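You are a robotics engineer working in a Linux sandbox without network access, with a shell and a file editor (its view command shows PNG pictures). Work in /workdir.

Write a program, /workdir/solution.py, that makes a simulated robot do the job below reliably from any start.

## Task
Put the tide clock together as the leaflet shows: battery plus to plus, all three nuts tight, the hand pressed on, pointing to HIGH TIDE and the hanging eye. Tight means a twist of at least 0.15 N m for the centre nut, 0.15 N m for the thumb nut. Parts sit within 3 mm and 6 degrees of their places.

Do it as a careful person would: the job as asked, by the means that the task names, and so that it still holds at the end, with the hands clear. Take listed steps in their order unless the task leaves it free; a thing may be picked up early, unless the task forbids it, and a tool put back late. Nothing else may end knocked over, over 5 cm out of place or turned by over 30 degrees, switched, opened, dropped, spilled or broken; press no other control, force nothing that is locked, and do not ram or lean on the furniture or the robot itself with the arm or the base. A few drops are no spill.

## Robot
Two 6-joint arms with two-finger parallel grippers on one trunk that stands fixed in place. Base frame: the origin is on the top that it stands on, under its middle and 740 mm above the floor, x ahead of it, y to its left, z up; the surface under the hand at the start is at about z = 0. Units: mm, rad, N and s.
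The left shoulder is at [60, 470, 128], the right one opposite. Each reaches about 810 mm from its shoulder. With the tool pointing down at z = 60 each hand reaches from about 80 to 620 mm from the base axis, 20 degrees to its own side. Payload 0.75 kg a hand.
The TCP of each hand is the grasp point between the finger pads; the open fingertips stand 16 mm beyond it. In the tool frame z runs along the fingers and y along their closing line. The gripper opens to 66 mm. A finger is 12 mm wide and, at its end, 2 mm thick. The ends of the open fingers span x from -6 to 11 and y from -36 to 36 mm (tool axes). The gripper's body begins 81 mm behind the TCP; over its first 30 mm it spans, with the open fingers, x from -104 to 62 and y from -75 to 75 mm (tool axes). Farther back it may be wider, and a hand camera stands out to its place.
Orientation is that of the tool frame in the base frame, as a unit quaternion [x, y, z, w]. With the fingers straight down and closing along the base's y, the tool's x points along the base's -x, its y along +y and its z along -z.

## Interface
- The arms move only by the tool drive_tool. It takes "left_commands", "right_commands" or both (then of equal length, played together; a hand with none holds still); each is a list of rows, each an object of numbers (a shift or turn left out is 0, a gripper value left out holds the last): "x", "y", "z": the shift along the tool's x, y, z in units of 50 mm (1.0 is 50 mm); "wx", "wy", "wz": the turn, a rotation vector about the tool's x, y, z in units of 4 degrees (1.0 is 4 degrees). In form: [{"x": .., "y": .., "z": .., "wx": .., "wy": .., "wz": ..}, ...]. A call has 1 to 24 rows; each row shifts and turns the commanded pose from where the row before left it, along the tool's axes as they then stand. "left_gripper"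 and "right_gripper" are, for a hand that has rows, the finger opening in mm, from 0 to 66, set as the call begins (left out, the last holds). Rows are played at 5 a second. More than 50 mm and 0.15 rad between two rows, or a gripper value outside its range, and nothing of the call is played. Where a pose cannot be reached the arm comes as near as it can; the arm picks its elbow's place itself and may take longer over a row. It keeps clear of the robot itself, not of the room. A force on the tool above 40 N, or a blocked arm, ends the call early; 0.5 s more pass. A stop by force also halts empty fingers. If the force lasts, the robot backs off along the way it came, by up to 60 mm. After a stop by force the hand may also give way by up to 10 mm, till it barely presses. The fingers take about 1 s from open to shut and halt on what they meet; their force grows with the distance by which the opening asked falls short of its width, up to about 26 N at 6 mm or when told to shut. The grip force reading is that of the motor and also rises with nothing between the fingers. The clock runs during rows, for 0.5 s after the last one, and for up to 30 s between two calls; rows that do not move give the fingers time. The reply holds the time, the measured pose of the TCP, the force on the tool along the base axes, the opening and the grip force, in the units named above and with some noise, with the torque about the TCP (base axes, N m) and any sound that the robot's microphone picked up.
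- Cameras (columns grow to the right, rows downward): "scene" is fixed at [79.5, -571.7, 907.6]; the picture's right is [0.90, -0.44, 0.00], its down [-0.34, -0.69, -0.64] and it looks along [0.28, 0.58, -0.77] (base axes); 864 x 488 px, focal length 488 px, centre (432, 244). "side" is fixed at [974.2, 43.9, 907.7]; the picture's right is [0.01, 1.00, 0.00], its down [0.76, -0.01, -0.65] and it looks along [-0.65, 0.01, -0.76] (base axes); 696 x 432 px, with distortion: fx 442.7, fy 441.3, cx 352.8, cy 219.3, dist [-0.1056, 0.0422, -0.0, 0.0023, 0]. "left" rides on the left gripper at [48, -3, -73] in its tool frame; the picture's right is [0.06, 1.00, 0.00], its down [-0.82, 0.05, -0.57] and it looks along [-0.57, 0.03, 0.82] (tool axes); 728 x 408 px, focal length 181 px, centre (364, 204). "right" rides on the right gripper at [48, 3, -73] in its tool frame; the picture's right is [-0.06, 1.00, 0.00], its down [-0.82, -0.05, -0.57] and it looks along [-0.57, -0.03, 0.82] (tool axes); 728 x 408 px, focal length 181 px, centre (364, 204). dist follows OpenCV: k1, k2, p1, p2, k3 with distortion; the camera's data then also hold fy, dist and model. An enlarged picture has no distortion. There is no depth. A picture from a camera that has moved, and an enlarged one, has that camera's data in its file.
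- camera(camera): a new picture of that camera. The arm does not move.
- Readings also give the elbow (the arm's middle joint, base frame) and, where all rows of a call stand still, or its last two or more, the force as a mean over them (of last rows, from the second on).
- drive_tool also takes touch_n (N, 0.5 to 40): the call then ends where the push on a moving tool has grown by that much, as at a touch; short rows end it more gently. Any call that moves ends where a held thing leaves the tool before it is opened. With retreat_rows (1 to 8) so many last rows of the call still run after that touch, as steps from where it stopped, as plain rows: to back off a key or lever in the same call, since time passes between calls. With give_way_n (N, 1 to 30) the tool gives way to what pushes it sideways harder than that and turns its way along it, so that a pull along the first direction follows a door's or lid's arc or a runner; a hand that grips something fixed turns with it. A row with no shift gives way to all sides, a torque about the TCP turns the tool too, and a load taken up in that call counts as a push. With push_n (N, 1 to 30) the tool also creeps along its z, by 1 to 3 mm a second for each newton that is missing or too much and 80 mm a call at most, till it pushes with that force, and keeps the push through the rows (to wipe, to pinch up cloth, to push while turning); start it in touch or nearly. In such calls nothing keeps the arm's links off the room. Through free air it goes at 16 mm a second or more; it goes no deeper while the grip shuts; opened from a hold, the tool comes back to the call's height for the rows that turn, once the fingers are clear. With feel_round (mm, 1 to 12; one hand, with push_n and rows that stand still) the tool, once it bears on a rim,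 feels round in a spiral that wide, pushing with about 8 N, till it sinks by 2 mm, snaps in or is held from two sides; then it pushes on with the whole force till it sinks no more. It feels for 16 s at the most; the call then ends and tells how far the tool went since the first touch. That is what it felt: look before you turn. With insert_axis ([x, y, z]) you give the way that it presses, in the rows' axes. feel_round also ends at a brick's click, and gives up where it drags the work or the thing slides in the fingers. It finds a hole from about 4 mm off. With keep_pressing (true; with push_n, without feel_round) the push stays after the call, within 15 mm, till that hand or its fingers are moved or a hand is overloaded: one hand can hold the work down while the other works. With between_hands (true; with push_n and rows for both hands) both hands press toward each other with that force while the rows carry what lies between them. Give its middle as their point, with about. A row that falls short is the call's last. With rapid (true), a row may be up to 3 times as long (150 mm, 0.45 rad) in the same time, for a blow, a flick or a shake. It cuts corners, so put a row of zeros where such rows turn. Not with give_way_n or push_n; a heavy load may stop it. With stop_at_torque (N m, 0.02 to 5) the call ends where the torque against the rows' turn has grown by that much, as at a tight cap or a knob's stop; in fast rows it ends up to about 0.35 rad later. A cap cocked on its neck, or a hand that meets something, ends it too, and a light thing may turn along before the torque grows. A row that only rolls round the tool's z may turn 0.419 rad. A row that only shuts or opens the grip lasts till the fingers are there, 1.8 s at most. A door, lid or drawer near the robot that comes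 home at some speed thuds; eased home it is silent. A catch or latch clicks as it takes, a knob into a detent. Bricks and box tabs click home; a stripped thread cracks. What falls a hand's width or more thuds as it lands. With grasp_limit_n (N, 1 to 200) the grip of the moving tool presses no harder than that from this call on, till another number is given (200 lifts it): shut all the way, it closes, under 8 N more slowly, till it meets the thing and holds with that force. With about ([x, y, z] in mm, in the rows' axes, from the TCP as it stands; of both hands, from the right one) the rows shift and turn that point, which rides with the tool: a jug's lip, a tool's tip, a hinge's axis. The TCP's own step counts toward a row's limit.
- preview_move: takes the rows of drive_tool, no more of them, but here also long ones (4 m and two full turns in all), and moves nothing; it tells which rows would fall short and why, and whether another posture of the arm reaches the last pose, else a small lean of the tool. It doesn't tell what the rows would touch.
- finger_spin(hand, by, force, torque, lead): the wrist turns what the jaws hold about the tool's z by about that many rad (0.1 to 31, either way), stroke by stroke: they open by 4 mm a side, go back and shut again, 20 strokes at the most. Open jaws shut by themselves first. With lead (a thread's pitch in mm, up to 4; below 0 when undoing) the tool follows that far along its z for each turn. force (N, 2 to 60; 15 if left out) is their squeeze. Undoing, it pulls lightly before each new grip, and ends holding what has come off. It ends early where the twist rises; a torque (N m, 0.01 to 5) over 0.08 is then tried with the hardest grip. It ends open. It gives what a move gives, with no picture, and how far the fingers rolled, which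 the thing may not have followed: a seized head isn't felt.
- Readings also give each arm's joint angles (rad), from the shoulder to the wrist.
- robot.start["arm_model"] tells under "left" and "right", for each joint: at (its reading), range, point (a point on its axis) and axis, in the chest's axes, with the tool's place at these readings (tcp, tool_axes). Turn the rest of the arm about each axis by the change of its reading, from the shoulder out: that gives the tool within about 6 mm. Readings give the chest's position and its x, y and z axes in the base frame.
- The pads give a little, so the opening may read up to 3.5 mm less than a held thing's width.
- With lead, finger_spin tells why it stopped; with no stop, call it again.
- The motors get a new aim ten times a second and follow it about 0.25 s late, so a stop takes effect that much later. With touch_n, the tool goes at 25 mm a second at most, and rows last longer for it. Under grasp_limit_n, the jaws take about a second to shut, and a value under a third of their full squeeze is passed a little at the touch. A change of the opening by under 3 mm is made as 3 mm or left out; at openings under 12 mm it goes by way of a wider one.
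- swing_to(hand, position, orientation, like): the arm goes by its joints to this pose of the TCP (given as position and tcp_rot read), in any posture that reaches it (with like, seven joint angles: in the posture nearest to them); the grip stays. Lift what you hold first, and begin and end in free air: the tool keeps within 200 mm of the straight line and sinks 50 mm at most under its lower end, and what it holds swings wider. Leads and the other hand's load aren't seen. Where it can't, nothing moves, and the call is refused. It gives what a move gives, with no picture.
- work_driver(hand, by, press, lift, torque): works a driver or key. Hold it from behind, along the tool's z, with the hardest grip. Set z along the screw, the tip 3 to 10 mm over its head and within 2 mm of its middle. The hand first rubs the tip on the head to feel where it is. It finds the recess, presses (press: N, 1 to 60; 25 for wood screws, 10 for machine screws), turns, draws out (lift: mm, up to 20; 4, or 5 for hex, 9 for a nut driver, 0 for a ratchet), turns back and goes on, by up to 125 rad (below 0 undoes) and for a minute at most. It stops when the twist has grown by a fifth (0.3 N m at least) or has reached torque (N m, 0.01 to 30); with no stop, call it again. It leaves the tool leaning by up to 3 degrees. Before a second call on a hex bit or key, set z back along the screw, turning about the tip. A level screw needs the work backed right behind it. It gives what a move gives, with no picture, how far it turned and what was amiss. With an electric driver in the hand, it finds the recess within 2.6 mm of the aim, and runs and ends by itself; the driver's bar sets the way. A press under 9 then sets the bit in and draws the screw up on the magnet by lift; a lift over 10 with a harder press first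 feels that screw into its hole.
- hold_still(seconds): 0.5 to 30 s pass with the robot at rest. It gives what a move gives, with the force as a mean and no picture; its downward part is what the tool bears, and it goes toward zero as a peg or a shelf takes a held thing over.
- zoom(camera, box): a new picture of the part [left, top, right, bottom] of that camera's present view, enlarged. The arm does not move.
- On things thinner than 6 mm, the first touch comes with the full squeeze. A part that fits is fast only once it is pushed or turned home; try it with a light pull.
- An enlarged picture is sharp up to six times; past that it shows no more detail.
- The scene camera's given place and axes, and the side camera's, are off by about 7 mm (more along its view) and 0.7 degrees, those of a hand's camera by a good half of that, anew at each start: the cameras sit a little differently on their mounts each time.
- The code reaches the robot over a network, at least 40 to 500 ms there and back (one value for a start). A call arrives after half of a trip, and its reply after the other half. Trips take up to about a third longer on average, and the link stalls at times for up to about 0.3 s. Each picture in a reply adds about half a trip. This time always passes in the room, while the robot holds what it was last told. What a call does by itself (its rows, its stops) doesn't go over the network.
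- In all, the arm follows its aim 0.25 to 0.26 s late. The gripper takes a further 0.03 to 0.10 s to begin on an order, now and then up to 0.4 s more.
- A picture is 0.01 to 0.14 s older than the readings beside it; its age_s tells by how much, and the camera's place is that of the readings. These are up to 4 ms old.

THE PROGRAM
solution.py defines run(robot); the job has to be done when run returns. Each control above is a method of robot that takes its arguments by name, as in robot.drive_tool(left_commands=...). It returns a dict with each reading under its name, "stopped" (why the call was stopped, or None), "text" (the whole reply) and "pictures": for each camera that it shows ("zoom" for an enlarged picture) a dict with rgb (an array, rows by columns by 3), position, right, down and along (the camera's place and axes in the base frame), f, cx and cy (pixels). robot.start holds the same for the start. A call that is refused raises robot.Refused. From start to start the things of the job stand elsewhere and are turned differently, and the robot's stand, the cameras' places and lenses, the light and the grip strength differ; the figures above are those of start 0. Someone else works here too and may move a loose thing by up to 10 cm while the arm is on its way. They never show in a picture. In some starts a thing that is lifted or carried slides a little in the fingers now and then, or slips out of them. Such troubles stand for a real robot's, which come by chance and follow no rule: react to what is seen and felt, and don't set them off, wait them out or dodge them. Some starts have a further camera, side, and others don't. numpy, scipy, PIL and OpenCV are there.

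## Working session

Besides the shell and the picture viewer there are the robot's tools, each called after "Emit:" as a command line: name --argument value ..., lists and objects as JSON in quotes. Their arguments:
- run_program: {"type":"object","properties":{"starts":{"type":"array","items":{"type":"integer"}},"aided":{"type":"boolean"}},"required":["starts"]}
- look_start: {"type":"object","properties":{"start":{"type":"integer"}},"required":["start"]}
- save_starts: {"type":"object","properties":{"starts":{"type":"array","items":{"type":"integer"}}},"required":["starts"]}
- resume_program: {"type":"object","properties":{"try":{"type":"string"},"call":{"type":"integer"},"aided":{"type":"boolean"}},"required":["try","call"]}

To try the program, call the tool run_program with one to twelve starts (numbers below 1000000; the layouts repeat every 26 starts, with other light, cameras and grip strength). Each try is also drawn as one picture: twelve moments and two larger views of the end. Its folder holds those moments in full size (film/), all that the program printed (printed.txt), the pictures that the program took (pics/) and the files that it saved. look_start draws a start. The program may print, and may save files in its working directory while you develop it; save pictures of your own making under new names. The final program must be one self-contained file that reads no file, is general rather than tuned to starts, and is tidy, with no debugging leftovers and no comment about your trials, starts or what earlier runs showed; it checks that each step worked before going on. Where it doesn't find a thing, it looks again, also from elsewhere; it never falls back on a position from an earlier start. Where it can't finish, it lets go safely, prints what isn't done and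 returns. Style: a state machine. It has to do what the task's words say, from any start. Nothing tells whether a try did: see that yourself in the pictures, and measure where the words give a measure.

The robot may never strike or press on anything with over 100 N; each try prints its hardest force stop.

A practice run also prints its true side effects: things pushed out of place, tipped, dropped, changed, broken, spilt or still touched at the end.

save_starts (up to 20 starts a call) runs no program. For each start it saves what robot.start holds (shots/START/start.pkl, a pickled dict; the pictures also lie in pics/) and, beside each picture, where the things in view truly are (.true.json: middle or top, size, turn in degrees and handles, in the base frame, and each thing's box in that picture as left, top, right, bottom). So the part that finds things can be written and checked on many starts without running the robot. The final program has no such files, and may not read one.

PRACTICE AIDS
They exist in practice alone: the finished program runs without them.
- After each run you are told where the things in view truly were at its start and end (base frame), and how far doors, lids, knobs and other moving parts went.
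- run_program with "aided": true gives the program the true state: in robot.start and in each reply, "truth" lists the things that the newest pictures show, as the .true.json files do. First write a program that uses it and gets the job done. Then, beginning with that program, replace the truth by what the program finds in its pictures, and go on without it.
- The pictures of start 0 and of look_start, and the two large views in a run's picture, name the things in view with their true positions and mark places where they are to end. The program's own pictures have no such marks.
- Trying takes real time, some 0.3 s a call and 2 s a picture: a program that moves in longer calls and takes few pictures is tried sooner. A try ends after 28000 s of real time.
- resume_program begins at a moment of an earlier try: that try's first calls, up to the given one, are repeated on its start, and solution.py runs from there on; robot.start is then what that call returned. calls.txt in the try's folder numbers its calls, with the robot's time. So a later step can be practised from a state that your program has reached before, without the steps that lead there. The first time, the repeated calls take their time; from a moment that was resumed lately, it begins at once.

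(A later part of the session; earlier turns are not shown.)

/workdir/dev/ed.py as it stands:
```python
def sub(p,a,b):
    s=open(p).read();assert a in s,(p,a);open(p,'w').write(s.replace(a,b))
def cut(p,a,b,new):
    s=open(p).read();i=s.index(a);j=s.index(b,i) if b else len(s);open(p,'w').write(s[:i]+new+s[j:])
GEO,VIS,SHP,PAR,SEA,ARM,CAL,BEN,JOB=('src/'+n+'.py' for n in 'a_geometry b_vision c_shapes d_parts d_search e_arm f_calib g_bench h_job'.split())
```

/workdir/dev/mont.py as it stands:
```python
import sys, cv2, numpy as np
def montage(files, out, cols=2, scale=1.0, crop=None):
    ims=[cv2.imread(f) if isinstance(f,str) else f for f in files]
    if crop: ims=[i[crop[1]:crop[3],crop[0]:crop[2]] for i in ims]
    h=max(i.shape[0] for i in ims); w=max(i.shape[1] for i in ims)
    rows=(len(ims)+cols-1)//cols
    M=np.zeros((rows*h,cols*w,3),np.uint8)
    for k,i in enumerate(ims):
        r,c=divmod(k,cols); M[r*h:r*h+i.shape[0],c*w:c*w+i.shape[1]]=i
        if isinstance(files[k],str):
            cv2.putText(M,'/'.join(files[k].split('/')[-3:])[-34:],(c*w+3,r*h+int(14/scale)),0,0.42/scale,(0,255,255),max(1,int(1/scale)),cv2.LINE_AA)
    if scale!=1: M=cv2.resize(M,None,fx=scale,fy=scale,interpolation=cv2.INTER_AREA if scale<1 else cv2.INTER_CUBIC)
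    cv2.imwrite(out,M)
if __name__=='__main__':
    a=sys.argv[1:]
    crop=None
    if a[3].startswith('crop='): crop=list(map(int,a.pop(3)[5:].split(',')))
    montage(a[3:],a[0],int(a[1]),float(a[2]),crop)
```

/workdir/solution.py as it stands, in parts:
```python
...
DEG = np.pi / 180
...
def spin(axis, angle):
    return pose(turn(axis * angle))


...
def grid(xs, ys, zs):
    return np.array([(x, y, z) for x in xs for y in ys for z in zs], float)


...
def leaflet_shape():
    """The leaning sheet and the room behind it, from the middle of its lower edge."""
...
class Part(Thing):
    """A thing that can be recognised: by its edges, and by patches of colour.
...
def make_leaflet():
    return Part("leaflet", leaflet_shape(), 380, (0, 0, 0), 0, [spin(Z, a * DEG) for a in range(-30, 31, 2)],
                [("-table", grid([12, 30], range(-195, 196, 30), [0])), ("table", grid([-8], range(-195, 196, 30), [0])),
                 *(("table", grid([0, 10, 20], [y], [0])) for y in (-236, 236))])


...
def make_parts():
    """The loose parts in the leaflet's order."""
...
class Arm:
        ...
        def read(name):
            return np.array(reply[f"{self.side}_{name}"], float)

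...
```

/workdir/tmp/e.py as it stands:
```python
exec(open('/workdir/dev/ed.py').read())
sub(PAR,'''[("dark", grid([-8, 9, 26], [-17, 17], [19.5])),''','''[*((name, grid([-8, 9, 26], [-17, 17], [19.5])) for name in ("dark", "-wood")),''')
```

View /workdir/tmp/m.png

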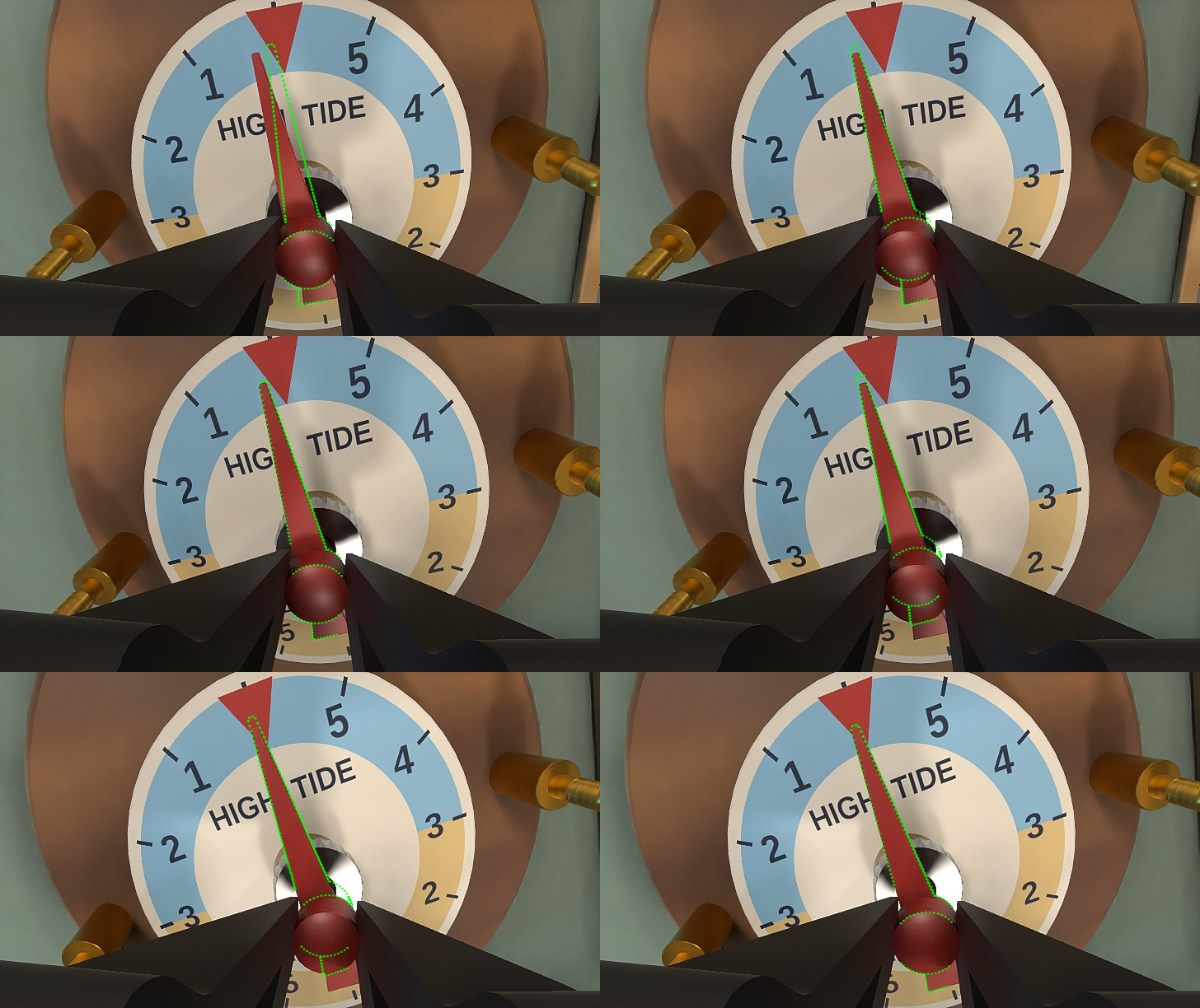

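```bash
cd /workdir && cat src/a_geometry.py src/f_calib.py; awk 'length>120{print FILENAME": "FNR": "length}' src/*.py
```

```text
from collections import Counter
from contextlib import suppress
from enum import Enum, auto
from functools import lru_cache
from itertools import product
from operator import itemgetter

import cv2
import numpy as np
from scipy.optimize import least_squares
from scipy.spatial.transform import Rotation

# ---------------------------------------------------------------- geometry

X, Y, Z = np.eye(3)
DEG = np.pi / 180
norm = np.linalg.norm


def unit(v):
    return v / norm(v, axis=-1, keepdims=True)


def ramp(x, a, b):
    return np.clip((x - a) / (b - a), 0, 1)


def wrap(angle, period=2 * np.pi):
    return (angle + period / 2) % period - period / 2


def turn(rotvec):
    return cv2.Rodrigues(np.array(rotvec, float))[0]


def rotvec(R):
    return Rotation.from_matrix(R[:3, :3]).as_rotvec()


def pose(R=np.eye(3), p=(0, 0, 0)):
    T = np.eye(4)
    T[:3, :3], T[:3, 3] = R[:3, :3], p
    return T


def shift(x=0, y=0, z=0):
    return pose(p=(x, y, z))


def spin(axis, angle):
    return pose(turn(axis * angle))


def inv(T):
    return pose(T[:3, :3].T, -T[:3, 3] @ T[:3, :3])


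def apply(T, points):
    return np.asarray(points, float) @ T[:3, :3].T + T[:3, 3]


def nudge(T, step):
    """T shifted by step[:3] and turned by step[3:], in its own axes."""
    return T @ pose(turn(step[3:]), step[:3])


def between(A, B):
    """The step that nudges A into B."""
    D = inv(A) @ B
    return np.r_[D[:3, 3], rotvec(D)]


def yaw_of(T):
    return np.arctan2(T[1, 0] - T[0, 1], T[0, 0] + T[1, 1])


def tilt_of(T):
    return np.arccos(np.clip(T[2, 2], -1, 1))


def upright(p, yaw=0.0):
    return pose(turn(Z * yaw), p)


def angles(count):
    return np.arange(count) * 2 * np.pi / count


def ring(radius, z, arc=(0, 360), count=16):
    a = np.linspace(*arc, count, endpoint=False) * DEG
    return np.c_[radius * np.cos(a), radius * np.sin(a), 0 * a + z]


def grid(xs, ys, zs):
    return np.array([(x, y, z) for x in xs for y in ys for z in zs], float)


# -------------------------------------------------------------- kinematics

SHOULDER = {"left": np.array([60.0, 470, 128]), "right": np.array([60.0, -470, 128])}
JOINT_SIGNS = {"left": np.array([-1, 1, 1, -1, 1, -1]), "right": np.ones(6)}
UPPER_ARM, FOREARM, HAND_LENGTH = np.array([59.55, 0, 300]), 300.0, 199.7
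JOINT_AXES = (Z, Y, Y, Z, Y, Z)
LINKS = (0 * Z, UPPER_ARM, FOREARM * Z, 0 * Z, 0 * Z, HAND_LENGTH * Z)
JOINT_LOW = np.array([-3.0, -1.75, 0.33, -3.0, -1.78, -3.0])
JOINT_HIGH = np.array([3.0, 1.18, 3.0, 3.0, 2.15, 3.0])
JOINT_STIFFNESS = np.array([150, 400, 550, 70, 140, 22])      # N m per rad
DOWN = spin(Y, np.pi)


def link_frames(side, q):
    """The frame at the far end of each link; the last one is the tool's."""
    T, frames = pose(p=SHOULDER[side]), []
    for axis, link, angle in zip(JOINT_AXES, LINKS, q):
        R = turn(axis * angle)
        T = T @ pose(R, R @ link)
        frames.append(T)
    return frames


def forward(side, q):
    return link_frames(side, q)[-1]


def inverse(side, T):
    """Elbow-up joint angles for a tool pose, or None if it is too far away."""
    wrist = T[:3, 3] - HAND_LENGTH * T[:3, 2] - SHOULDER[side]
    upper, reach = norm(UPPER_ARM), norm(wrist)
    cosine = (reach ** 2 - upper ** 2 - FOREARM ** 2) / (2 * upper * FOREARM)
    if abs(cosine) >= 1:
        return None
    bend, crank = np.arccos(cosine), np.arctan2(UPPER_ARM[0], UPPER_ARM[2])
    waist = np.arctan2(wrist[1], wrist[0])
    shoulder = (np.arctan2(norm(wrist[:2]), wrist[2]) - crank
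                - np.arctan2(FOREARM * np.sin(bend), upper + FOREARM * cosine))
    elbow = bend + crank
    W = (turn(Z * waist) @ turn(Y * (shoulder + elbow))).T @ T[:3, :3]
    return np.array([waist, shoulder, elbow, np.arctan2(W[1, 2], W[0, 2]),
                     np.arccos(np.clip(W[2, 2], -1, 1)), np.arctan2(W[2, 1], -W[2, 0])])


def within_limits(q):
    return q is not None and bool(np.all(q > JOINT_LOW) and np.all(q < JOINT_HIGH))


def jacobian(side, q, point):
    """Speed of a point riding on the tool, and the tool's rate of turn, per joint."""
    frames = link_frames(side, q)
    axes = np.array([T[:3, :3] @ axis for T, axis in zip(frames, JOINT_AXES)])
    pivots = np.array([SHOULDER[side]] + [T[:3, 3] for T in frames[:-1]])
    return np.c_[np.cross(axes, point - pivots), axes].T


# ------------------------------------------------------------- calibration

class Sighting:
    """A shape's pose in the camera's frame, with weights for a least-squares fit."""

    def __init__(self, view, found):
        self.q, self.T = view.q, inv(view.T) @ found.T
        doubt = np.linalg.inv(found.information + spread(100, 100)) + np.linalg.inv(spread(0.12, 0.05))
        self.weights = np.linalg.cholesky(np.linalg.inv(doubt)).T

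    def misses(self, camera, T):
        return self.weights @ between(T, camera @ self.T)


def sight_fingers(arm, rng):
    view = arm.look(apply(arm.tool, [(3, -40, 8), (3, 40, 8)]), 14)
    view.screens = []
    fits = [fit([view], view.fingers, view.tool @ shift(*rng.normal(size=3) * 4), spread(8, 0.4), 5)
            for _ in range(20)]
    found = max(fits, key=lambda f: f.count)
    return Sighting(view, found) if found.share > 0.85 else None


def sight_back(view, back, rng):
    guesses = [back.T] + [T for _, poses in likely_poses([view], back, 1) for T in poses[:3]]
    for mm, degrees in ((0, 0), (3, 2), (8, 4)):
        starts = [nudge(T, rng.normal(size=6) * np.repeat([mm, degrees * DEG], 3)) for T in guesses * (1 + mm // 2)]
        found = max((fit([view], back.shape, T, spread(15, 4), 6) for T in starts), key=lambda f: f.count)
        found = max((fit([view], back.shape, T, spread(50, 20)) for T in jittered(found.T, 1.5, 1, 3)),
                    key=lambda f: f.count)
        if found.share > 0.78 and found.count > 200:
            return Sighting(view, found)
    return None


def fit_errors(arm, fingers, sightings, back, freedom):
    """Fit the arm's errors so that all its pictures agree on where the back is."""
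    def moved(x):
        return back @ upright((freedom * x[0], freedom * x[1], 0), freedom * x[2] / 200)

    def misses(x):
        arm.set_errors(x[3:] * ERROR_SIZES)
        T = moved(x)
        return np.concatenate([x, fingers.misses(arm.mount, np.eye(4)),
                               *(s.misses(arm.tool_at(s.q) @ arm.mount, T) for s in sightings)])

    x = least_squares(misses, np.r_[0, 0, 0, arm.errors / ERROR_SIZES], loss="soft_l1", f_scale=2,
                      max_nfev=15, ftol=1e-4).x
    arm.set_errors(x[3:] * ERROR_SIZES)
    return moved(x)


def calibration_poses(arm, point):
    """Free poses that look at the point, each as unlike the ones before as can be."""
    draws = np.random.default_rng(0).uniform([190, -np.pi, -0.15, -0.25], [330, np.pi, 0.7, 0.25], (400, 4))
    poses = [T for T in (arm.vantage(point, *draw) for draw in draws)
             if (q := arm.joints_for(T)) is not None and 0.45 < q[4] < 1.85 and abs(q[3]) < 1.2 and q[2] > 0.7
             and T[2, 3] > 125 and arm.clearance(T, OPEN) > 35]
    joints = np.array([arm.joints_for(T) for T in poses]).reshape(-1, 6) * [3, 1.5, 1.5, 1, 1, 0.5]
    gaps = 10 - norm(joints - np.median(joints, axis=0), axis=1)
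    for _ in poses:
        best = gaps.argmax()
        gaps = np.minimum(gaps, norm(joints - joints[best], axis=1))
        yield poses[best]
src/d_parts.py: 113: 121
```

```bash
cd /workdir && cat > tmp/e1.py <<'EOF'
exec(open('dev/ed.py').read())
s=open(GEO).read()
if not s.startswith('"""'):
    open(GEO,'w').write('''"""Put the tide clock together: battery, movement, dial, centre nut, hand, rim, two thumb nuts.

The hand cameras survey the table, and each arm is calibrated on the clock's back. Then
each part is found by fitting its model to pictures, picked up, watched in the fingers,
put on its seat, and checked there. The state machine is the class Job, at the end.

Units are mm, rad and N; a pose is a 4 x 4 matrix, in the base frame unless said otherwise.
"""

'''+s)
sub(PAR,'''    return Part("leaflet", leaflet_shape(), 380, (0, 0, 0), 0, [spin(Z, a * DEG) for a in range(-30, 31, 2)],
                [("-table", grid([12, 30], range(-195, 196, 30), [0])), ("table", grid([-8], range(-195, 196, 30), [0])),
''','''    along = range(-195, 196, 30)
    return Part("leaflet", leaflet_shape(), 380, (0, 0, 0), 0, [spin(Z, a * DEG) for a in range(-30, 31, 2)],
                [("-table", grid([12, 30], along, [0])), ("table", grid([-8], along, [0])),
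''')
EOF
python3 tmp/e1.py && cat src/*.py > solution.py && python3 -c "exec(open('solution.py').read()); make_parts(); make_leaflet()" && python3 - <<'EOF'
import ast,re
s=open('/workdir/solution.py').read();t=ast.parse(s)
names={n.name for n in ast.walk(t) if isinstance(n,(ast.FunctionDef,ast.ClassDef))}|{n.id for n in ast.walk(t) if isinstance(n,ast.Name) and isinstance(n.ctx,ast.Store)}|{n.attr for n in ast.walk(t) if isinstance(n,ast.Attribute) and isinstance(n.ctx,ast.Store)}
print('unused:',[n for n in names if len(re.findall(r'\b'+n+r'\b',s))<2 and 'State.'+n.upper() not in s])
EOF
rm -rf tmp/src_036; cp -r src tmp/src_036
```

```text
unused: ['wrap']
```

Emit:
run_program --starts '[13,14,15,16,17,18,19,20,21,22,23,24]'

```text
start 13: the program ran to its end; ended at 159 s after 87 calls; force stops 0; side effects: none; picture: runs/036_start13/film.png
truly, at the start (base frame, mm): tide clock back middle [332.0, 82.0, 35.0], turned -93.0 degrees; clock movement middle [416.0, 552.0, 29.0], turned 62.0 degrees; tide dial middle [385.0, 371.0, 26.0], turned -88.0 degrees; porthole rim middle [372.0, -207.0, 27.0], turned -87.0 degrees; battery middle [215.0, 335.0, 15.0], turned -178.0 degrees; centre nut middle [314.0, -67.0, 9.0], turned -134.0 degrees; clock hand middle [389.0, 449.0, 14.0], turned 67.0 degrees; thumb nut middle [193.0, -266.0, 10.0], turned -148.0 degrees; thumb nut middle [221.0, -174.0, 15.0], turned -157.0 degrees; movement board middle [334.0, 390.0, 10.0], turned -88.0 degrees; porthole board middle [327.0, -210.0, 4.0], turned -87.0 degrees
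truly, at the end (base frame, mm): tide clock back middle [332.0, 82.0, 35.0], turned -93.0 degrees; clock movement middle [416.0, 552.0, 29.0], turned 62.0 degrees; tide dial middle [385.0, 371.0, 26.0], turned -88.0 degrees; porthole rim middle [372.0, -207.0, 27.0], turned -87.0 degrees; battery middle [215.0, 335.0, 15.0], turned -178.0 degrees; centre nut middle [314.0, -67.0, 9.0], turned -134.0 degrees; clock hand middle [389.0, 449.0, 14.0], turned 67.0 degrees; thumb nut middle [193.0, -266.0, 10.0], turned -148.0 degrees; thumb nut middle [221.0, -174.0, 15.0], turned -157.0 degrees; movement board middle [334.0, 390.0, 10.0], turned -88.0 degrees; porthole board middle [327.0, -210.0, 4.0], turned -87.0 degrees
SURVEY: the leaflet isn't to be seen
SURVEY: the leaflet isn't to be seen
SURVEY: the leaflet isn't to be seen
Not done: battery, movement, dial, centre nut, hand, rim, thumb nut, thumb nut.

start 14: the program ran to its end; ended at 1724 s after 750 calls; force stops 0; side effects: none; picture: runs/036_start14/film.png
truly, at the start (base frame, mm): tide clock back middle [316.0, 78.0, 35.0], turned -90.0 degrees; clock movement middle [264.0, 492.0, 33.0], turned 148.0 degrees; tide dial middle [383.0, 373.0, 26.0], turned -91.0 degrees; porthole rim middle [375.0, -106.0, 27.0], turned 95.0 degrees; battery middle [326.0, 292.0, 15.0], turned -157.0 degrees; centre nut middle [127.0, -82.0, 6.0], turned 166.0 degrees; clock hand middle [349.0, 533.0, 12.0], turned 136.0 degrees; thumb nut middle [318.0, -224.0, 15.0], turned 114.0 degrees; thumb nut middle [292.0, -271.0, 15.0], turned -163.0 degrees; movement board middle [334.0, 394.0, 10.0], turned -91.0 degrees; porthole board middle [335.0, -160.0, 4.0], turned -90.0 degrees;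 tide clock leaflet middle [600.0, 94.0, 133.0], turned -90.0 degrees; toy piano key C5 middle [832.0, -399.0, 119.0], slid to -0.0 (shut 0.0, open 8.0)
truly, at the end (base frame, mm): tide clock back middle [306.0, 83.0, 35.0], turned -92.0 degrees; clock movement middle [307.0, 83.0, 43.0], turned -92.0 degrees; tide dial middle [299.0, 83.0, 43.0], turned -92.0 degrees; porthole rim middle [299.0, 83.0, 37.0], turned -92.0 degrees; battery middle [269.0, 84.0, 29.0], turned -92.0 degrees; centre nut middle [298.0, 84.0, 54.0], turned -33.0 degrees; clock hand middle [310.0, 83.0, 67.0], turned -92.0 degrees; thumb nut middle [296.0, 14.0, 62.0], turned -69.0 degrees; thumb nut middle [301.0, 152.0, 63.0], turned 73.0 degrees; movement board middle [334.0, 394.0, 10.0], turned -91.0 degrees; porthole board middle [335.0, -160.0, 4.0], turned -90.0 degrees
truly, parts that move: toy piano key C5 slides from 0 (shut) to 8 (open) mm: -0 at the start, -0 to -0 on the way, -0 at the end
The tide clock is put together.

start 15: the program ran to its end; ended at 2463 s after 927 calls; force stops 0; side effects: none; picture: runs/036_start15/film.png
truly, at the start (base frame, mm): tide clock back middle [305.0, 100.0, 35.0], turned -90.0 degrees; clock movement middle [356.0, 479.0, 33.0], turned -3.0 degrees; tide dial middle [403.0, 357.0, 26.0], turned -91.0 degrees; porthole rim middle [384.0, -140.0, 27.0], turned -53.0 degrees; battery middle [144.0, 349.0, 7.0], turned 2.0 degrees; centre nut middle [347.0, -13.0, 10.0], turned 58.0 degrees; clock hand middle [443.0, 180.0, 6.0], turned -88.0 degrees; thumb nut middle [93.0, -146.0, 7.0], turned 10.0 degrees; thumb nut middle [273.0, -273.0, 15.0], turned -105.0 degrees; porthole board middle [343.0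, -154.0, 4.0], turned -89.0 degrees; movement board middle [354.0, 377.0, 10.0], turned -91.0 degrees; tide clock leaflet middle [600.0, 100.0, 133.0], turned -90.0 degrees
truly, at the end (base frame, mm): tide clock back middle [305.0, 103.0, 35.0], turned -91.0 degrees; clock movement middle [306.0, 103.0, 43.0], turned -91.0 degrees; tide dial middle [297.0, 102.0, 43.0], turned -90.0 degrees; porthole rim middle [298.0, 103.0, 37.0], turned -90.0 degrees; battery middle [268.0, 104.0, 29.0], turned -90.0 degrees; centre nut middle [297.0, 103.0, 54.0], turned -126.0 degrees; clock hand middle [309.0, 103.0, 67.0], turned -89.0 degrees; thumb nut middle [296.0, 34.0, 62.0], turned 112.0 degrees; thumb nut middle [298.0, 172.0, 63.0], turned 118.0 degrees; movement board middle [354.0, 377.0, 10.0], turned -91.0 degrees; porthole board middle [343.0, -154.0, 4.0], turned -89.0 degrees
The tide clock is put together.

start 16: the program ran to its end; ended at 2062 s after 815 calls; force stops 0; side effects: none; picture: runs/036_start16/film.png
truly, at the start (base frame, mm): tide clock back middle [342.0, 92.0, 35.0], turned -98.0 degrees; clock movement middle [386.0, 287.0, 33.0], turned 158.0 degrees; tide dial middle [369.0, 382.0, 26.0], turned -86.0 degrees; porthole rim middle [385.0, -114.0, 27.0], turned 26.0 degrees; battery middle [193.0, 351.0, 15.0], turned -77.0 degrees; centre nut middle [208.0, -78.0, 14.0], turned -166.0 degrees; clock hand middle [438.0, 419.0, 14.0], turned -19.0 degrees; thumb nut middle [269.0, -240.0, 15.0], turned 178.0 degrees; thumb nut middle [229.0, -273.0, 15.0], turned 73.0 degrees; porthole board middle [330.0, -163.0, 4.0], turned -86.0 degrees; movement board middle [318.0, 399.0, 10.0], turned -86.0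 degrees; tide clock leaflet middle [600.0, 118.0, 133.0], turned -89.0 degrees
truly, at the end (base frame, mm): tide clock back middle [334.0, 96.0, 35.0], turned -98.0 degrees; clock movement middle [335.0, 95.0, 43.0], turned -99.0 degrees; tide dial middle [327.0, 97.0, 43.0], turned -98.0 degrees; porthole rim middle [327.0, 97.0, 37.0], turned 82.0 degrees; battery middle [298.0, 101.0, 29.0], turned -98.0 degrees; centre nut middle [326.0, 97.0, 54.0], turned -3.0 degrees; clock hand middle [338.0, 95.0, 67.0], turned -98.0 degrees; thumb nut middle [316.0, 29.0, 62.0], turned 8.0 degrees; thumb nut middle [337.0, 165.0, 63.0], turned -57.0 degrees; movement board middle [318.0, 399.0, 10.0], turned -86.0 degrees; porthole board middle [330.0, -163.0, 4.0], turned -86.0 degrees
PICK: the fingers missed the thumb nut
The tide clock is put together.

start 17: the program ran to its end; ended at 2307 s after 931 calls; force stops 0; side effects: none; picture: runs/036_start17/film.png
truly, at the start (base frame, mm): tide clock back middle [334.0, 109.0, 35.0], turned -91.0 degrees; clock movement middle [281.0, 464.0, 33.0], turned -175.0 degrees; tide dial middle [395.0, 353.0, 26.0], turned -89.0 degrees; porthole rim middle [381.0, -179.0, 27.0], turned -95.0 degrees; battery middle [114.0, 283.0, 7.0], turned 178.0 degrees; centre nut middle [370.0, -37.0, 10.0], turned -81.0 degrees; clock hand middle [439.0, 246.0, 14.0], turned -68.0 degrees; thumb nut middle [213.0, -200.0, 15.0], turned -142.0 degrees; thumb nut middle [143.0, -133.0, 7.0], turned -59.0 degrees; movement board middle [344.0, 373.0, 10.0], turned -89.0 degrees; porthole board middle [337.0, -175.0, 4.0], turned -95.0 degrees
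truly, at the end (base frame, mm): tide clock back middle [328.0, 112.0, 35.0], turned -94.0 degrees; clock movement middle [329.0, 112.0, 43.0], turned -94.0 degrees; tide dial middle [319.0, 113.0, 43.0], turned -95.0 degrees; porthole rim middle [320.0, 113.0, 37.0], turned -93.0 degrees; battery middle [291.0, 114.0, 29.0], turned -94.0 degrees; centre nut middle [320.0, 112.0, 54.0], turned 81.0 degrees; clock hand middle [332.0, 112.0, 67.0], turned -93.0 degrees; thumb nut middle [315.0, 43.0, 62.0], turned -18.0 degrees; thumb nut middle [324.0, 181.0, 63.0], turned 126.0 degrees; movement board middle [344.0, 373.0, 10.0], turned -89.0 degrees; porthole board middle [337.0, -175.0, 4.0], turned -95.0 degrees
truly, parts that move: radio tuning knob turns from 0 (shut) to 270 (open) degrees: 0 at the start, 0 to 0 on the way, 0 at the end; toy piano key C5 sharp slides from 0 (shut) to 8 (open) mm: -0 at the start, -0 to -0 on the way, -0 at the end; toy piano key C5 slides from 0 (shut) to 8 (open) mm: -0 at the start, -0 to -0 on the way, -0 at the end
LOCATE: the centre nut isn't to be seen
The tide clock is put together.

start 18: the program ran to its end; ended at 2320 s after 869 calls; force stops 0; side effects: none; picture: runs/036_start18/film.png
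truly, at the start (base frame, mm): tide clock back middle [305.0, 50.0, 35.0], turned -90.0 degrees; clock movement middle [284.0, 463.0, 30.0], turned -17.0 degrees; tide dial middle [385.0, 290.0, 26.0], turned -90.0 degrees; porthole rim middle [389.0, -243.0, 27.0], turned 115.0 degrees; battery middle [117.0, 244.0, 7.0], turned 42.0 degrees; centre nut middle [58.0, -60.0, 6.0], turned 95.0 degrees; clock hand middle [482.0, 237.0, 5.0], turned -77.0 degrees; thumb nut middle [405.0, -80.0, 7.0], turned -122.0 degrees; thumb nut middle [256.0, -200.0, 15.0], turned -49.0 degrees; movement board middle [335.0, 310.0, 10.0], turned -90.0 degrees; porthole board middle [357.0, -249.0, 4.0], turned -90.0 degrees; tide clock leaflet middle [600.0, 50.0, 133.0], turned -90.0 degrees
truly, at the end (base frame, mm): tide clock back middle [306.0, 49.0, 35.0], turned -92.0 degrees; clock movement middle [307.0, 49.0, 43.0], turned -92.0 degrees; tide dial middle [297.0, 50.0, 43.0], turned -92.0 degrees; porthole rim middle [298.0, 49.0, 37.0], turned -91.0 degrees; battery middle [269.0, 50.0, 29.0], turned -92.0 degrees; centre nut middle [298.0, 49.0, 54.0], turned -166.0 degrees; clock hand middle [309.0, 49.0, 67.0], turned -91.0 degrees; thumb nut middle [300.0, 118.0, 63.0], turned 115.0 degrees; thumb nut middle [296.0, -20.0, 62.0], turned 52.0 degrees; movement board middle [335.0, 310.0, 10.0], turned -90.0 degrees; porthole board middle [357.0, -249.0, 4.0], turned -90.0 degrees
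truly, parts that move: radio tuning knob turns from 0 (shut) to 270 (open) degrees: 0 at the start, 0 to 0 on the way, 0 at the end; radio volume knob turns from 0 (shut) to 270 (open) degrees: 0 at the start, 0 to 0 on the way, 0 at the end
ALIGN: the left arm was stopped: stopped in row 11 (left hand): the held thing left the tool; the commanded pose is now the measured one
PICK: the right arm was stopped: stopped in row 6 (right hand): the held thing left the tool; the commanded pose is now the measured one
The tide clock is put together.

start 19: the program ran to its end; ended at 1506 s after 680 calls; force stops 0; side effects: none; picture: runs/036_start19/film.png
truly, at the start (base frame, mm): tide clock back middle [351.0, 118.0, 35.0], turned -82.0 degrees; clock movement middle [214.0, 521.0, 33.0], turned 94.0 degrees; tide dial middle [358.0, 375.0, 26.0], turned -88.0 degrees; porthole rim middle [374.0, -129.0, 27.0], turned 74.0 degrees; battery middle [354.0, 292.0, 15.0], turned 138.0 degrees; centre nut middle [137.0, 37.0, 6.0], turned 26.0 degrees; clock hand middle [325.0, 513.0, 14.0], turned 33.0 degrees; thumb nut middle [88.0, -107.0, 7.0], turned 145.0 degrees; thumb nut middle [230.0, -170.0, 15.0], turned -97.0 degrees; movement board middle [307.0, 393.0, 10.0], turned -88.0 degrees; porthole board middle [341.0, -153.0, 4.0], turned -92.0 degrees; tide clock leaflet middle [592.0, 120.0, 133.0], turned -91.0 degrees
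truly, at the end (base frame, mm): tide clock back middle [345.0, 116.0, 35.0], turned -84.0 degrees; clock movement middle [346.0, 116.0, 43.0], turned -84.0 degrees; tide dial middle [338.0, 116.0, 43.0], turned -85.0 degrees; porthole rim middle [338.0, 115.0, 37.0], turned 96.0 degrees; battery middle [309.0, 112.0, 29.0], turned -84.0 degrees; centre nut middle [337.0, 115.0, 54.0], turned -158.0 degrees; clock hand middle [349.0, 117.0, 67.0], turned -84.0 degrees; thumb nut middle [331.0, 184.0, 63.0], turned -89.0 degrees; thumb nut middle [344.0, 46.0, 62.0], turned 55.0 degrees; movement board middle [307.0, 393.0, 10.0], turned -88.0 degrees; porthole board middle [341.0, -153.0, 4.0], turned -92.0 degrees
ALIGN: the right arm was stopped: stopped in row 5 (right hand): the held thing left the tool; the commanded pose is now the measured one
The tide clock is put together.

start 20: the program ran to its end; ended at 2249 s after 852 calls; force stops 0; side effects: none; picture: runs/036_start20/film.png
truly, at the start (base frame, mm): tide clock back middle [346.0, 107.0, 35.0], turned -93.0 degrees; clock movement middle [440.0, 559.0, 25.0], turned 82.0 degrees; tide dial middle [385.0, 340.0, 26.0], turned -90.0 degrees; porthole rim middle [392.0, -139.0, 27.0], turned -126.0 degrees; battery middle [225.0, 378.0, 15.0], turned -144.0 degrees; centre nut middle [221.0, -83.0, 14.0], turned 85.0 degrees; clock hand middle [470.0, 192.0, 6.0], turned 13.0 degrees; thumb nut middle [91.0, -123.0, 7.0], turned 82.0 degrees; thumb nut middle [181.0, -300.0, 7.0], turned -65.0 degrees; movement board middle [335.0, 360.0, 10.0], turned -90.0 degrees; porthole board middle [335.0, -160.0, 4.0], turned -90.0 degrees; tide clock leaflet middle [600.0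, 100.0, 133.0], turned -90.0 degrees; toy piano key C5 middle [832.0, -399.0, 119.0], slid to -0.0 (shut 0.0, open 8.0)
truly, at the end (base frame, mm): tide clock back middle [343.0, 111.0, 35.0], turned -95.0 degrees; clock movement middle [344.0, 111.0, 43.0], turned -96.0 degrees; tide dial middle [335.0, 111.0, 43.0], turned -96.0 degrees; porthole rim middle [336.0, 112.0, 37.0], turned -95.0 degrees; battery middle [306.0, 114.0, 29.0], turned -95.0 degrees; centre nut middle [335.0, 112.0, 54.0], turned -111.0 degrees; clock hand middle [347.0, 111.0, 67.0], turned -95.0 degrees; thumb nut middle [341.0, 180.0, 63.0], turned -102.0 degrees; thumb nut middle [329.0, 43.0, 62.0], turned 113.0 degrees; movement board middle [335.0, 360.0, 10.0], turned -90.0 degrees; porthole board middle [335.0, -160.0, 4.0], turned -90.0 degrees
truly, parts that move: toy piano key C5 slides from 0 (shut) to 8 (open) mm: -0 at the start, -0 to -0 on the way, -0 at the end
PICK: the left arm was stopped: stopped in row 9 (left hand): the held thing left the tool; the commanded pose is now the measured one
CARRY: the left arm was stopped: stopped in row 10 (left hand): the held thing left the tool; the commanded pose is now the measured one
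The tide clock is put together.

start 21: the program ran to its end; ended at 3713 s after 1360 calls; force stops 0; side effects: none; picture: runs/036_start21/film.png
truly, at the start (base frame, mm): tide clock back middle [326.0, 90.0, 35.0], turned -94.0 degrees; clock movement middle [409.0, 258.0, 33.0], turned -48.0 degrees; tide dial middle [395.0, 360.0, 26.0], turned -91.0 degrees; porthole rim middle [338.0, -184.0, 27.0], turned -78.0 degrees; battery middle [142.0, 273.0, 7.0], turned 174.0 degrees; centre nut middle [190.0, -71.0, 10.0], turned -51.0 degrees; clock hand middle [270.0, 456.0, 14.0], turned -127.0 degrees; thumb nut middle [402.0, -93.0, 15.0], turned 92.0 degrees; thumb nut middle [210.0, -222.0, 15.0], turned 8.0 degrees; movement board middle [345.0, 381.0, 10.0], turned -91.0 degrees; porthole board middle [294.0, -193.0, 4.0], turned -78.0 degrees; toy piano key C5 middle [832.0, -399.0, 119.0], slid to -0.0 (shut 0.0, open 8.0)
truly, at the end (base frame, mm): tide clock back middle [300.0, 108.0, 35.0], turned -92.0 degrees; clock movement middle [302.0, 108.0, 45.0], turned -92.0 degrees; tide dial middle [293.0, 108.0, 45.0], turned -92.0 degrees; porthole rim middle [293.0, 108.0, 37.0], turned -92.0 degrees; battery middle [264.0, 109.0, 29.0], turned -92.0 degrees; centre nut middle [292.0, 109.0, 56.0], turned 114.0 degrees; clock hand middle [302.0, 108.0, 69.0], turned -92.0 degrees; thumb nut middle [295.0, 177.0, 63.0], turned -102.0 degrees; thumb nut middle [290.0, 39.0, 62.0], turned 112.0 degrees; movement board middle [345.0, 381.0, 10.0], turned -91.0 degrees; porthole board middle [294.0, -194.0, 4.0], turned -78.0 degrees
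truly, parts that move: toy piano key C5 slides from 0 (shut) to 8 (open) mm: -0 at the start, -0 to -0 on the way, -0 at the end
ALIGN: the left arm was stopped: stopped in row 12 (left hand): the held thing left the tool; the commanded pose is now the measured one
ALIGN: the right hand met something
RECOVER: the right arm was stopped: stopped in row 6 (right hand): the held thing left the tool; the commanded pose is now the measured one
PICK: the left hand met something
CARRY: the left arm was stopped: stopped in row 8 (left hand): the held thing left the tool; the commanded pose is now the measured one
CARRY: the left arm was stopped: stopped in row 4 (left hand): the arm was blocked; the commanded pose is now the measured one
LOCATE_BACK: the left arm was stopped: stopped in row 4 (left hand): the arm was blocked; the commanded pose is now the measured one
CARRY: the rim isn't to be seen in the fingers
ALIGN: the back has moved
PICK: the right arm was stopped: stopped in row 8 (right hand): the held thing left the tool; the commanded pose is now the measured one
ALIGN: the back has moved
ALIGN: the back has moved
ALIGN: the back has moved
ALIGN: the back has moved
ALIGN: the back has moved
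ALIGN: the back has moved
ALIGN: the back has moved
ALIGN: the back has moved
ALIGN: the back has moved
ALIGN: the back has moved
ALIGN: the back has moved
ALIGN: the back has moved
ALIGN: the back has moved
The tide clock is put together.

start 22: the program ran to its end; ended at 1940 s after 737 calls; force stops 0; side effects: none; picture: runs/036_start22/film.png
truly, at the start (base frame, mm): tide clock back middle [335.0, 97.0, 35.0], turned -92.0 degrees; clock movement middle [214.0, 473.0, 33.0], turned 44.0 degrees; tide dial middle [385.0, 340.0, 26.0], turned -90.0 degrees; porthole rim middle [350.0, -161.0, 27.0], turned 32.0 degrees; battery middle [234.0, 289.0, 15.0], turned 64.0 degrees; centre nut middle [139.0, 16.0, 6.0], turned 161.0 degrees; clock hand middle [347.0, 573.0, 6.0], turned 156.0 degrees; thumb nut middle [462.0, 3.0, 7.0], turned 89.0 degrees; thumb nut middle [227.0, -229.0, 15.0], turned -91.0 degrees; movement board middle [335.0, 360.0, 10.0], turned -90.0 degrees; porthole board middle [291.0, -146.0, 4.0], turned -90.0 degrees; toy piano key C5 middle [832.0, -399.0, 119.0], slid to -0.0 (shut 0.0, open 8.0)
truly, at the end (base frame, mm): tide clock back middle [332.0, 98.0, 35.0], turned -93.0 degrees; clock movement middle [333.0, 98.0, 43.0], turned -93.0 degrees; tide dial middle [324.0, 99.0, 43.0], turned -93.0 degrees; porthole rim middle [325.0, 98.0, 37.0], turned 87.0 degrees; battery middle [295.0, 100.0, 29.0], turned -93.0 degrees; centre nut middle [324.0, 98.0, 54.0], turned -23.0 degrees; clock hand middle [336.0, 98.0, 67.0], turned -93.0 degrees; thumb nut middle [327.0, 167.0, 63.0], turned -52.0 degrees; thumb nut middle [321.0, 29.0, 62.0], turned 78.0 degrees; movement board middle [335.0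, 360.0, 10.0], turned -90.0 degrees; porthole board middle [291.0, -146.0, 4.0], turned -90.0 degrees
truly, parts that move: toy piano key C5 slides from 0 (shut) to 8 (open) mm: -0 at the start, -0 to -0 on the way, -0 at the end
ALIGN: the left arm was stopped: stopped in row 11 (left hand): the held thing left the tool; the commanded pose is now the measured one
The tide clock is put together.

start 23: the program ran to its end; ended at 2305 s after 965 calls; force stops 0; side effects: none; picture: runs/036_start23/film.png
truly, at the start (base frame, mm): tide clock back middle [346.0, 105.0, 35.0], turned -83.0 degrees; clock movement middle [222.0, 484.0, 33.0], turned 25.0 degrees; tide dial middle [385.0, 340.0, 26.0], turned -90.0 degrees; porthole rim middle [365.0, -208.0, 27.0], turned -78.0 degrees; battery middle [234.0, 319.0, 15.0], turned 101.0 degrees; centre nut middle [129.0, 34.0, 6.0], turned -65.0 degrees; clock hand middle [456.0, 297.0, 14.0], turned -103.0 degrees; thumb nut middle [240.0, -251.0, 15.0], turned -151.0 degrees; thumb nut middle [110.0, -132.0, 7.0], turned -167.0 degrees; movement board middle [335.0, 360.0, 10.0], turned -90.0 degrees; porthole board middle [335.0, -160.0, 4.0], turned -90.0 degrees
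truly, at the end (base frame, mm): tide clock back middle [342.0, 106.0, 35.0], turned -83.0 degrees; clock movement middle [342.0, 106.0, 43.0], turned -83.0 degrees; tide dial middle [334.0, 105.0, 43.0], turned -82.0 degrees; porthole rim middle [334.0, 106.0, 37.0], turned -83.0 degrees; battery middle [305.0, 101.0, 29.0], turned -83.0 degrees; centre nut middle [334.0, 105.0, 54.0], turned 116.0 degrees; clock hand middle [345.0, 106.0, 67.0], turned -86.0 degrees; thumb nut middle [342.0, 37.0, 62.0], turned 27.0 degrees; thumb nut middle [325.0, 173.0, 63.0], turned 0.0 degrees; movement board middle [335.0, 360.0, 10.0], turned -90.0 degrees; porthole board middle [335.0, -160.0, 4.0], turned -90.0 degrees
PICK: the left hand met something
PICK: the left arm was stopped: stopped in row 8 (left hand): the held thing left the tool; the commanded pose is now the measured one
PICK: the left arm was stopped: stopped in row 9 (left hand): the held thing left the tool; the commanded pose is now the measured one
ALIGN: the left arm was stopped: stopped in row 12 (left hand): the held thing left the tool; the commanded pose is now the measured one
The tide clock is put together.

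start 24: the program ran to its end; ended at 1671 s after 745 calls; force stops 0; side effects: none; picture: runs/036_start24/film.png
truly, at the start (base frame, mm): tide clock back middle [344.0, 105.0, 35.0], turned -91.0 degrees; clock movement middle [352.0, 486.0, 33.0], turned -162.0 degrees; tide dial middle [399.0, 368.0, 26.0], turned -88.0 degrees; porthole rim middle [394.0, -210.0, 27.0], turned -19.0 degrees; battery middle [334.0, 264.0, 15.0], turned 86.0 degrees; centre nut middle [217.0, 25.0, 6.0], turned -73.0 degrees; clock hand middle [269.0, 496.0, 14.0], turned 173.0 degrees; thumb nut middle [440.0, -58.0, 15.0], turned -142.0 degrees; thumb nut middle [86.0, -114.0, 7.0], turned 168.0 degrees; movement board middle [349.0, 386.0, 10.0], turned -88.0 degrees; porthole board middle [345.0, -165.0, 4.0], turned -92.0 degrees; tide clock leaflet middle [600.0, 100.0, 133.0], turned -90.0 degrees
truly, at the end (base frame, mm): tide clock back middle [341.0, 105.0, 35.0], turned -91.0 degrees; clock movement middle [342.0, 104.0, 43.0], turned -91.0 degrees; tide dial middle [334.0, 104.0, 43.0], turned -91.0 degrees; porthole rim middle [333.0, 105.0, 37.0], turned 90.0 degrees; battery middle [304.0, 105.0, 29.0], turned -90.0 degrees; centre nut middle [333.0, 104.0, 54.0], turned 73.0 degrees; clock hand middle [345.0, 104.0, 67.0], turned -90.0 degrees; thumb nut middle [334.0, 174.0, 63.0], turned 52.0 degrees; thumb nut middle [332.0, 36.0, 62.0], turned -57.0 degrees; movement board middle [349.0, 386.0, 10.0], turned -88.0 degrees; porthole board middle [345.0, -165.0, 4.0], turned -92.0 degrees
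truly, parts that move: toy piano key C5 slides from 0 (shut) to 8 (open) mm: -0 at the start, -0 to -0 on the way, -0 at the end; toy piano key C5 sharp slides from 0 (shut) to 8 (open) mm: -0 at the start, -0 to -0 on the way, -0 at the end
The tide clock is put together.
```

View /workdir/runs/036_start21/film.png

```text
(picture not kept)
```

```bash
cd /workdir; ls runs/036_start13/pics | head -30 | tr '\n' ' '; cat $(ls runs/036_start13/pics/*.json | sed -n 6p); python3 dev/mont.py tmp/m.png 3 0.6 $(ls runs/036_start13/pics/*zoom*.png | head -9)
```

```text
000_left.json 000_left.png 000_right.json 000_right.png 000_scene.json 000_scene.png 000_side.json 000_side.png 007_zoom.json 007_zoom.png 009_zoom.json 009_zoom.png 011_zoom.json 011_zoom.png 019_zoom.json 019_zoom.png 023_zoom.json 023_zoom.png 025_zoom.json 025_zoom.png 028_zoom.json 028_zoom.png 030_zoom.json 030_zoom.png 034_zoom.json 034_zoom.png 042_zoom.json 042_zoom.png 044_zoom.json 044_zoom.png {"position": [232.5, -221.6, 397.1], "right": [0.061, 0.998, 0.0133], "down": [0.8096, -0.0573, 0.5842], "along": [0.5838, -0.0248, -0.8115], "f": 361.5, "cx": 364.0, "cy": 408.0, "age_s": 0.037}
```

View /workdir/tmp/m.png

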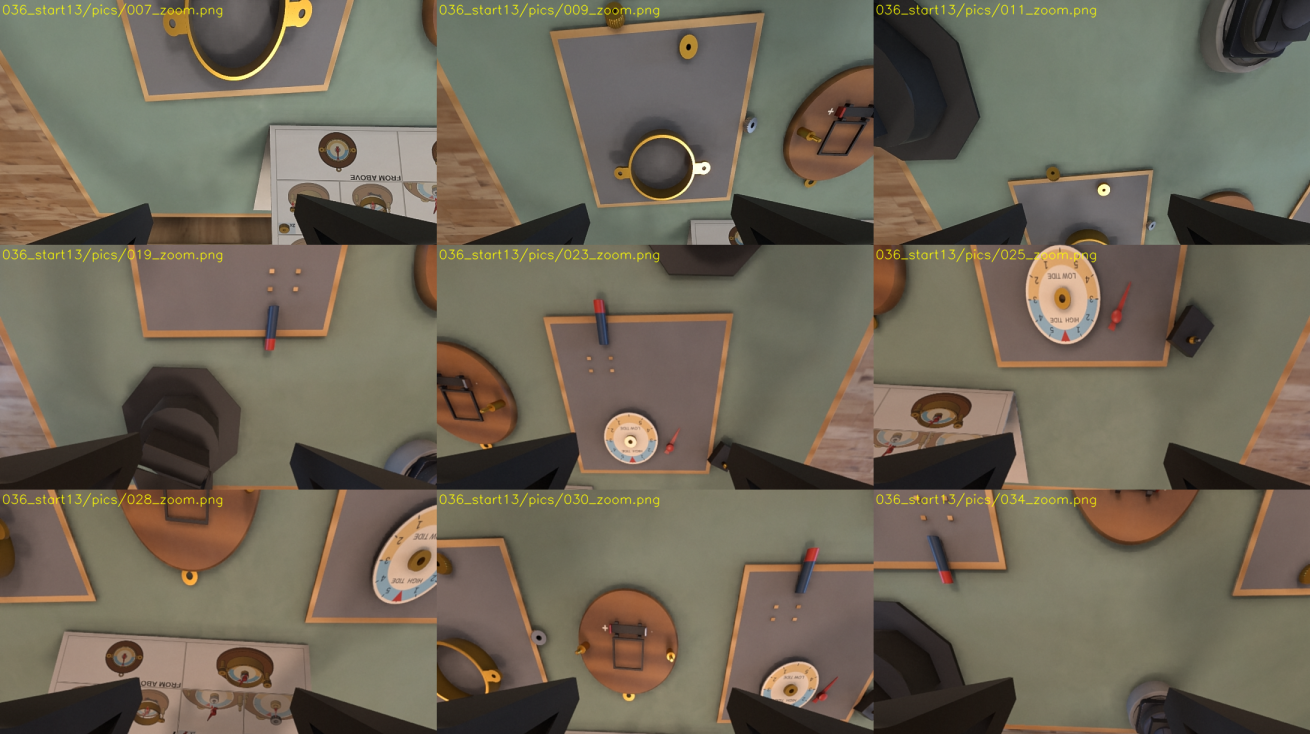

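```bash
cd /workdir && sed -n 1,75p src/b_vision.py; grep -n "def leaflet_shape" -A16 src/c_shapes.py
```

```text
# ------------------------------------------------------ fitting shapes to pictures

class Solid:
    """A convex body that hides edges: half spaces, a round wall, a bore."""

    def __init__(self, planes, centre=(0, 0), radius=None, bore=None):
        self.planes = np.array(planes, float)
        self.centre, self.radius, self.bore = np.array(centre, float), radius, bore

    def distance(self, points):
        d = (points @ self.planes[:, :3].T - self.planes[:, 3]).max(1)
        if self.radius:
            r = norm(points[:, :2] - self.centre, axis=1)
            d = np.maximum(d, np.maximum(r - self.radius, self.bore - r) if self.bore else r - self.radius)
        return d

    def _chord(self, start, way, radius):
        (x, y), (dx, dy) = (start[:, :2] - self.centre).T, way[:, :2].T
        a, b = dx * dx + dy * dy + 1e-12, x * dx + y * dy
        root = np.sqrt(np.maximum(b * b - a * (x * x + y * y - radius ** 2), 0))
        return (-b - root) / a, (-b + root) / a

    def hides(self, points, eye, skin=0.08):
        way, normals = eye - points, self.planes[:, :3]
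        room = self.planes[:, 3:] - skin - normals @ points.T
        rate = normals @ way.T
        t = room / np.where(np.abs(rate) < 1e-9, 1e-9, rate)
        enter = np.where(rate <= -1e-9, t, 0).max(0).clip(0)
        leave = np.where(rate > -1e-9, t, 1).min(0).clip(max=1)
        if self.radius:
            a, b = self._chord(points, way, self.radius - skin)
            enter, leave = np.maximum(enter, a), np.minimum(leave, b)
        hidden = leave > enter
        if self.bore:
            a, b = self._chord(points, way, self.bore + skin)
            hidden &= (enter < a) | (leave > b)
        return hidden


class Shape:
    """The edges of a part as sample points with tangents, its solids, and shapes mounted on it."""

    def __init__(self, spacing):
        self.spacing, self.solids, self.riders = spacing, [], []
        self.points, self.tangents = np.zeros((0, 3)), np.zeros((0, 3))
        self.flanks, self.traced = np.zeros((0, 4)), []

    def carry(self, riders):
        self.riders, self.traced = riders, []

    def _steps(self, length):
        n = max(2, int(length / self.spacing))
        return (np.arange(n) + 0.5) / n

    def _add(self, points, tangents):
        self.points = np.r_[self.points, points]
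        self.tangents = np.r_[self.tangents, tangents]

    def line(self, a, b):
        a, b = np.array(a, float), np.array(b, float)
        t = self._steps(norm(b - a))
        self._add(a + np.outer(t, b - a), np.tile(unit(b - a), (len(t), 1)))

    def outline(self, corners, z):
        for a, b in zip(corners, corners[1:]):
            self.line((*a, z), (*b, z))

    def rectangle(self, x0, x1, y0, y1, z):
        self.outline([(x0, y0), (x1, y0), (x1, y1), (x0, y1), (x0, y0)], z)

    def circle(self, radius, z, centre=(0, 0), arc=(0, 2 * np.pi)):
        a = arc[0] + (arc[1] - arc[0]) * self._steps(radius * (arc[1] - arc[0]))
        c, s = np.cos(a), np.sin(a)
139:def leaflet_shape():
140-    """The leaning sheet and the room behind it, from the middle of its lower edge."""
141-    s = Shape(8)
142-    s.line((0, -210, 0), (0, 210, 0))
143-    s.spacing = 1
144-    for y in (-210, 210):
145-        s.line((0, y, 0), (12, y, 20))
146-    s.solids.append(Solid([(-0.866, 0, 0.5, 0), (1, 0, 0, 175), (0, 1, 0, 210), (0, -1, 0, 210), (0, 0, 1, 265)]))
147-    return s
148-
149-
150-def board_shape():
151-    s = Shape(8)
152-    s.box(-130, 130, -135, 135, -10, BOARD_TOP)
153-    for border in (0, 8):
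154-        s.rectangle(border - 130, 130 - border, border - 135, 135 - border, BOARD_TOP)
155-    return s
```

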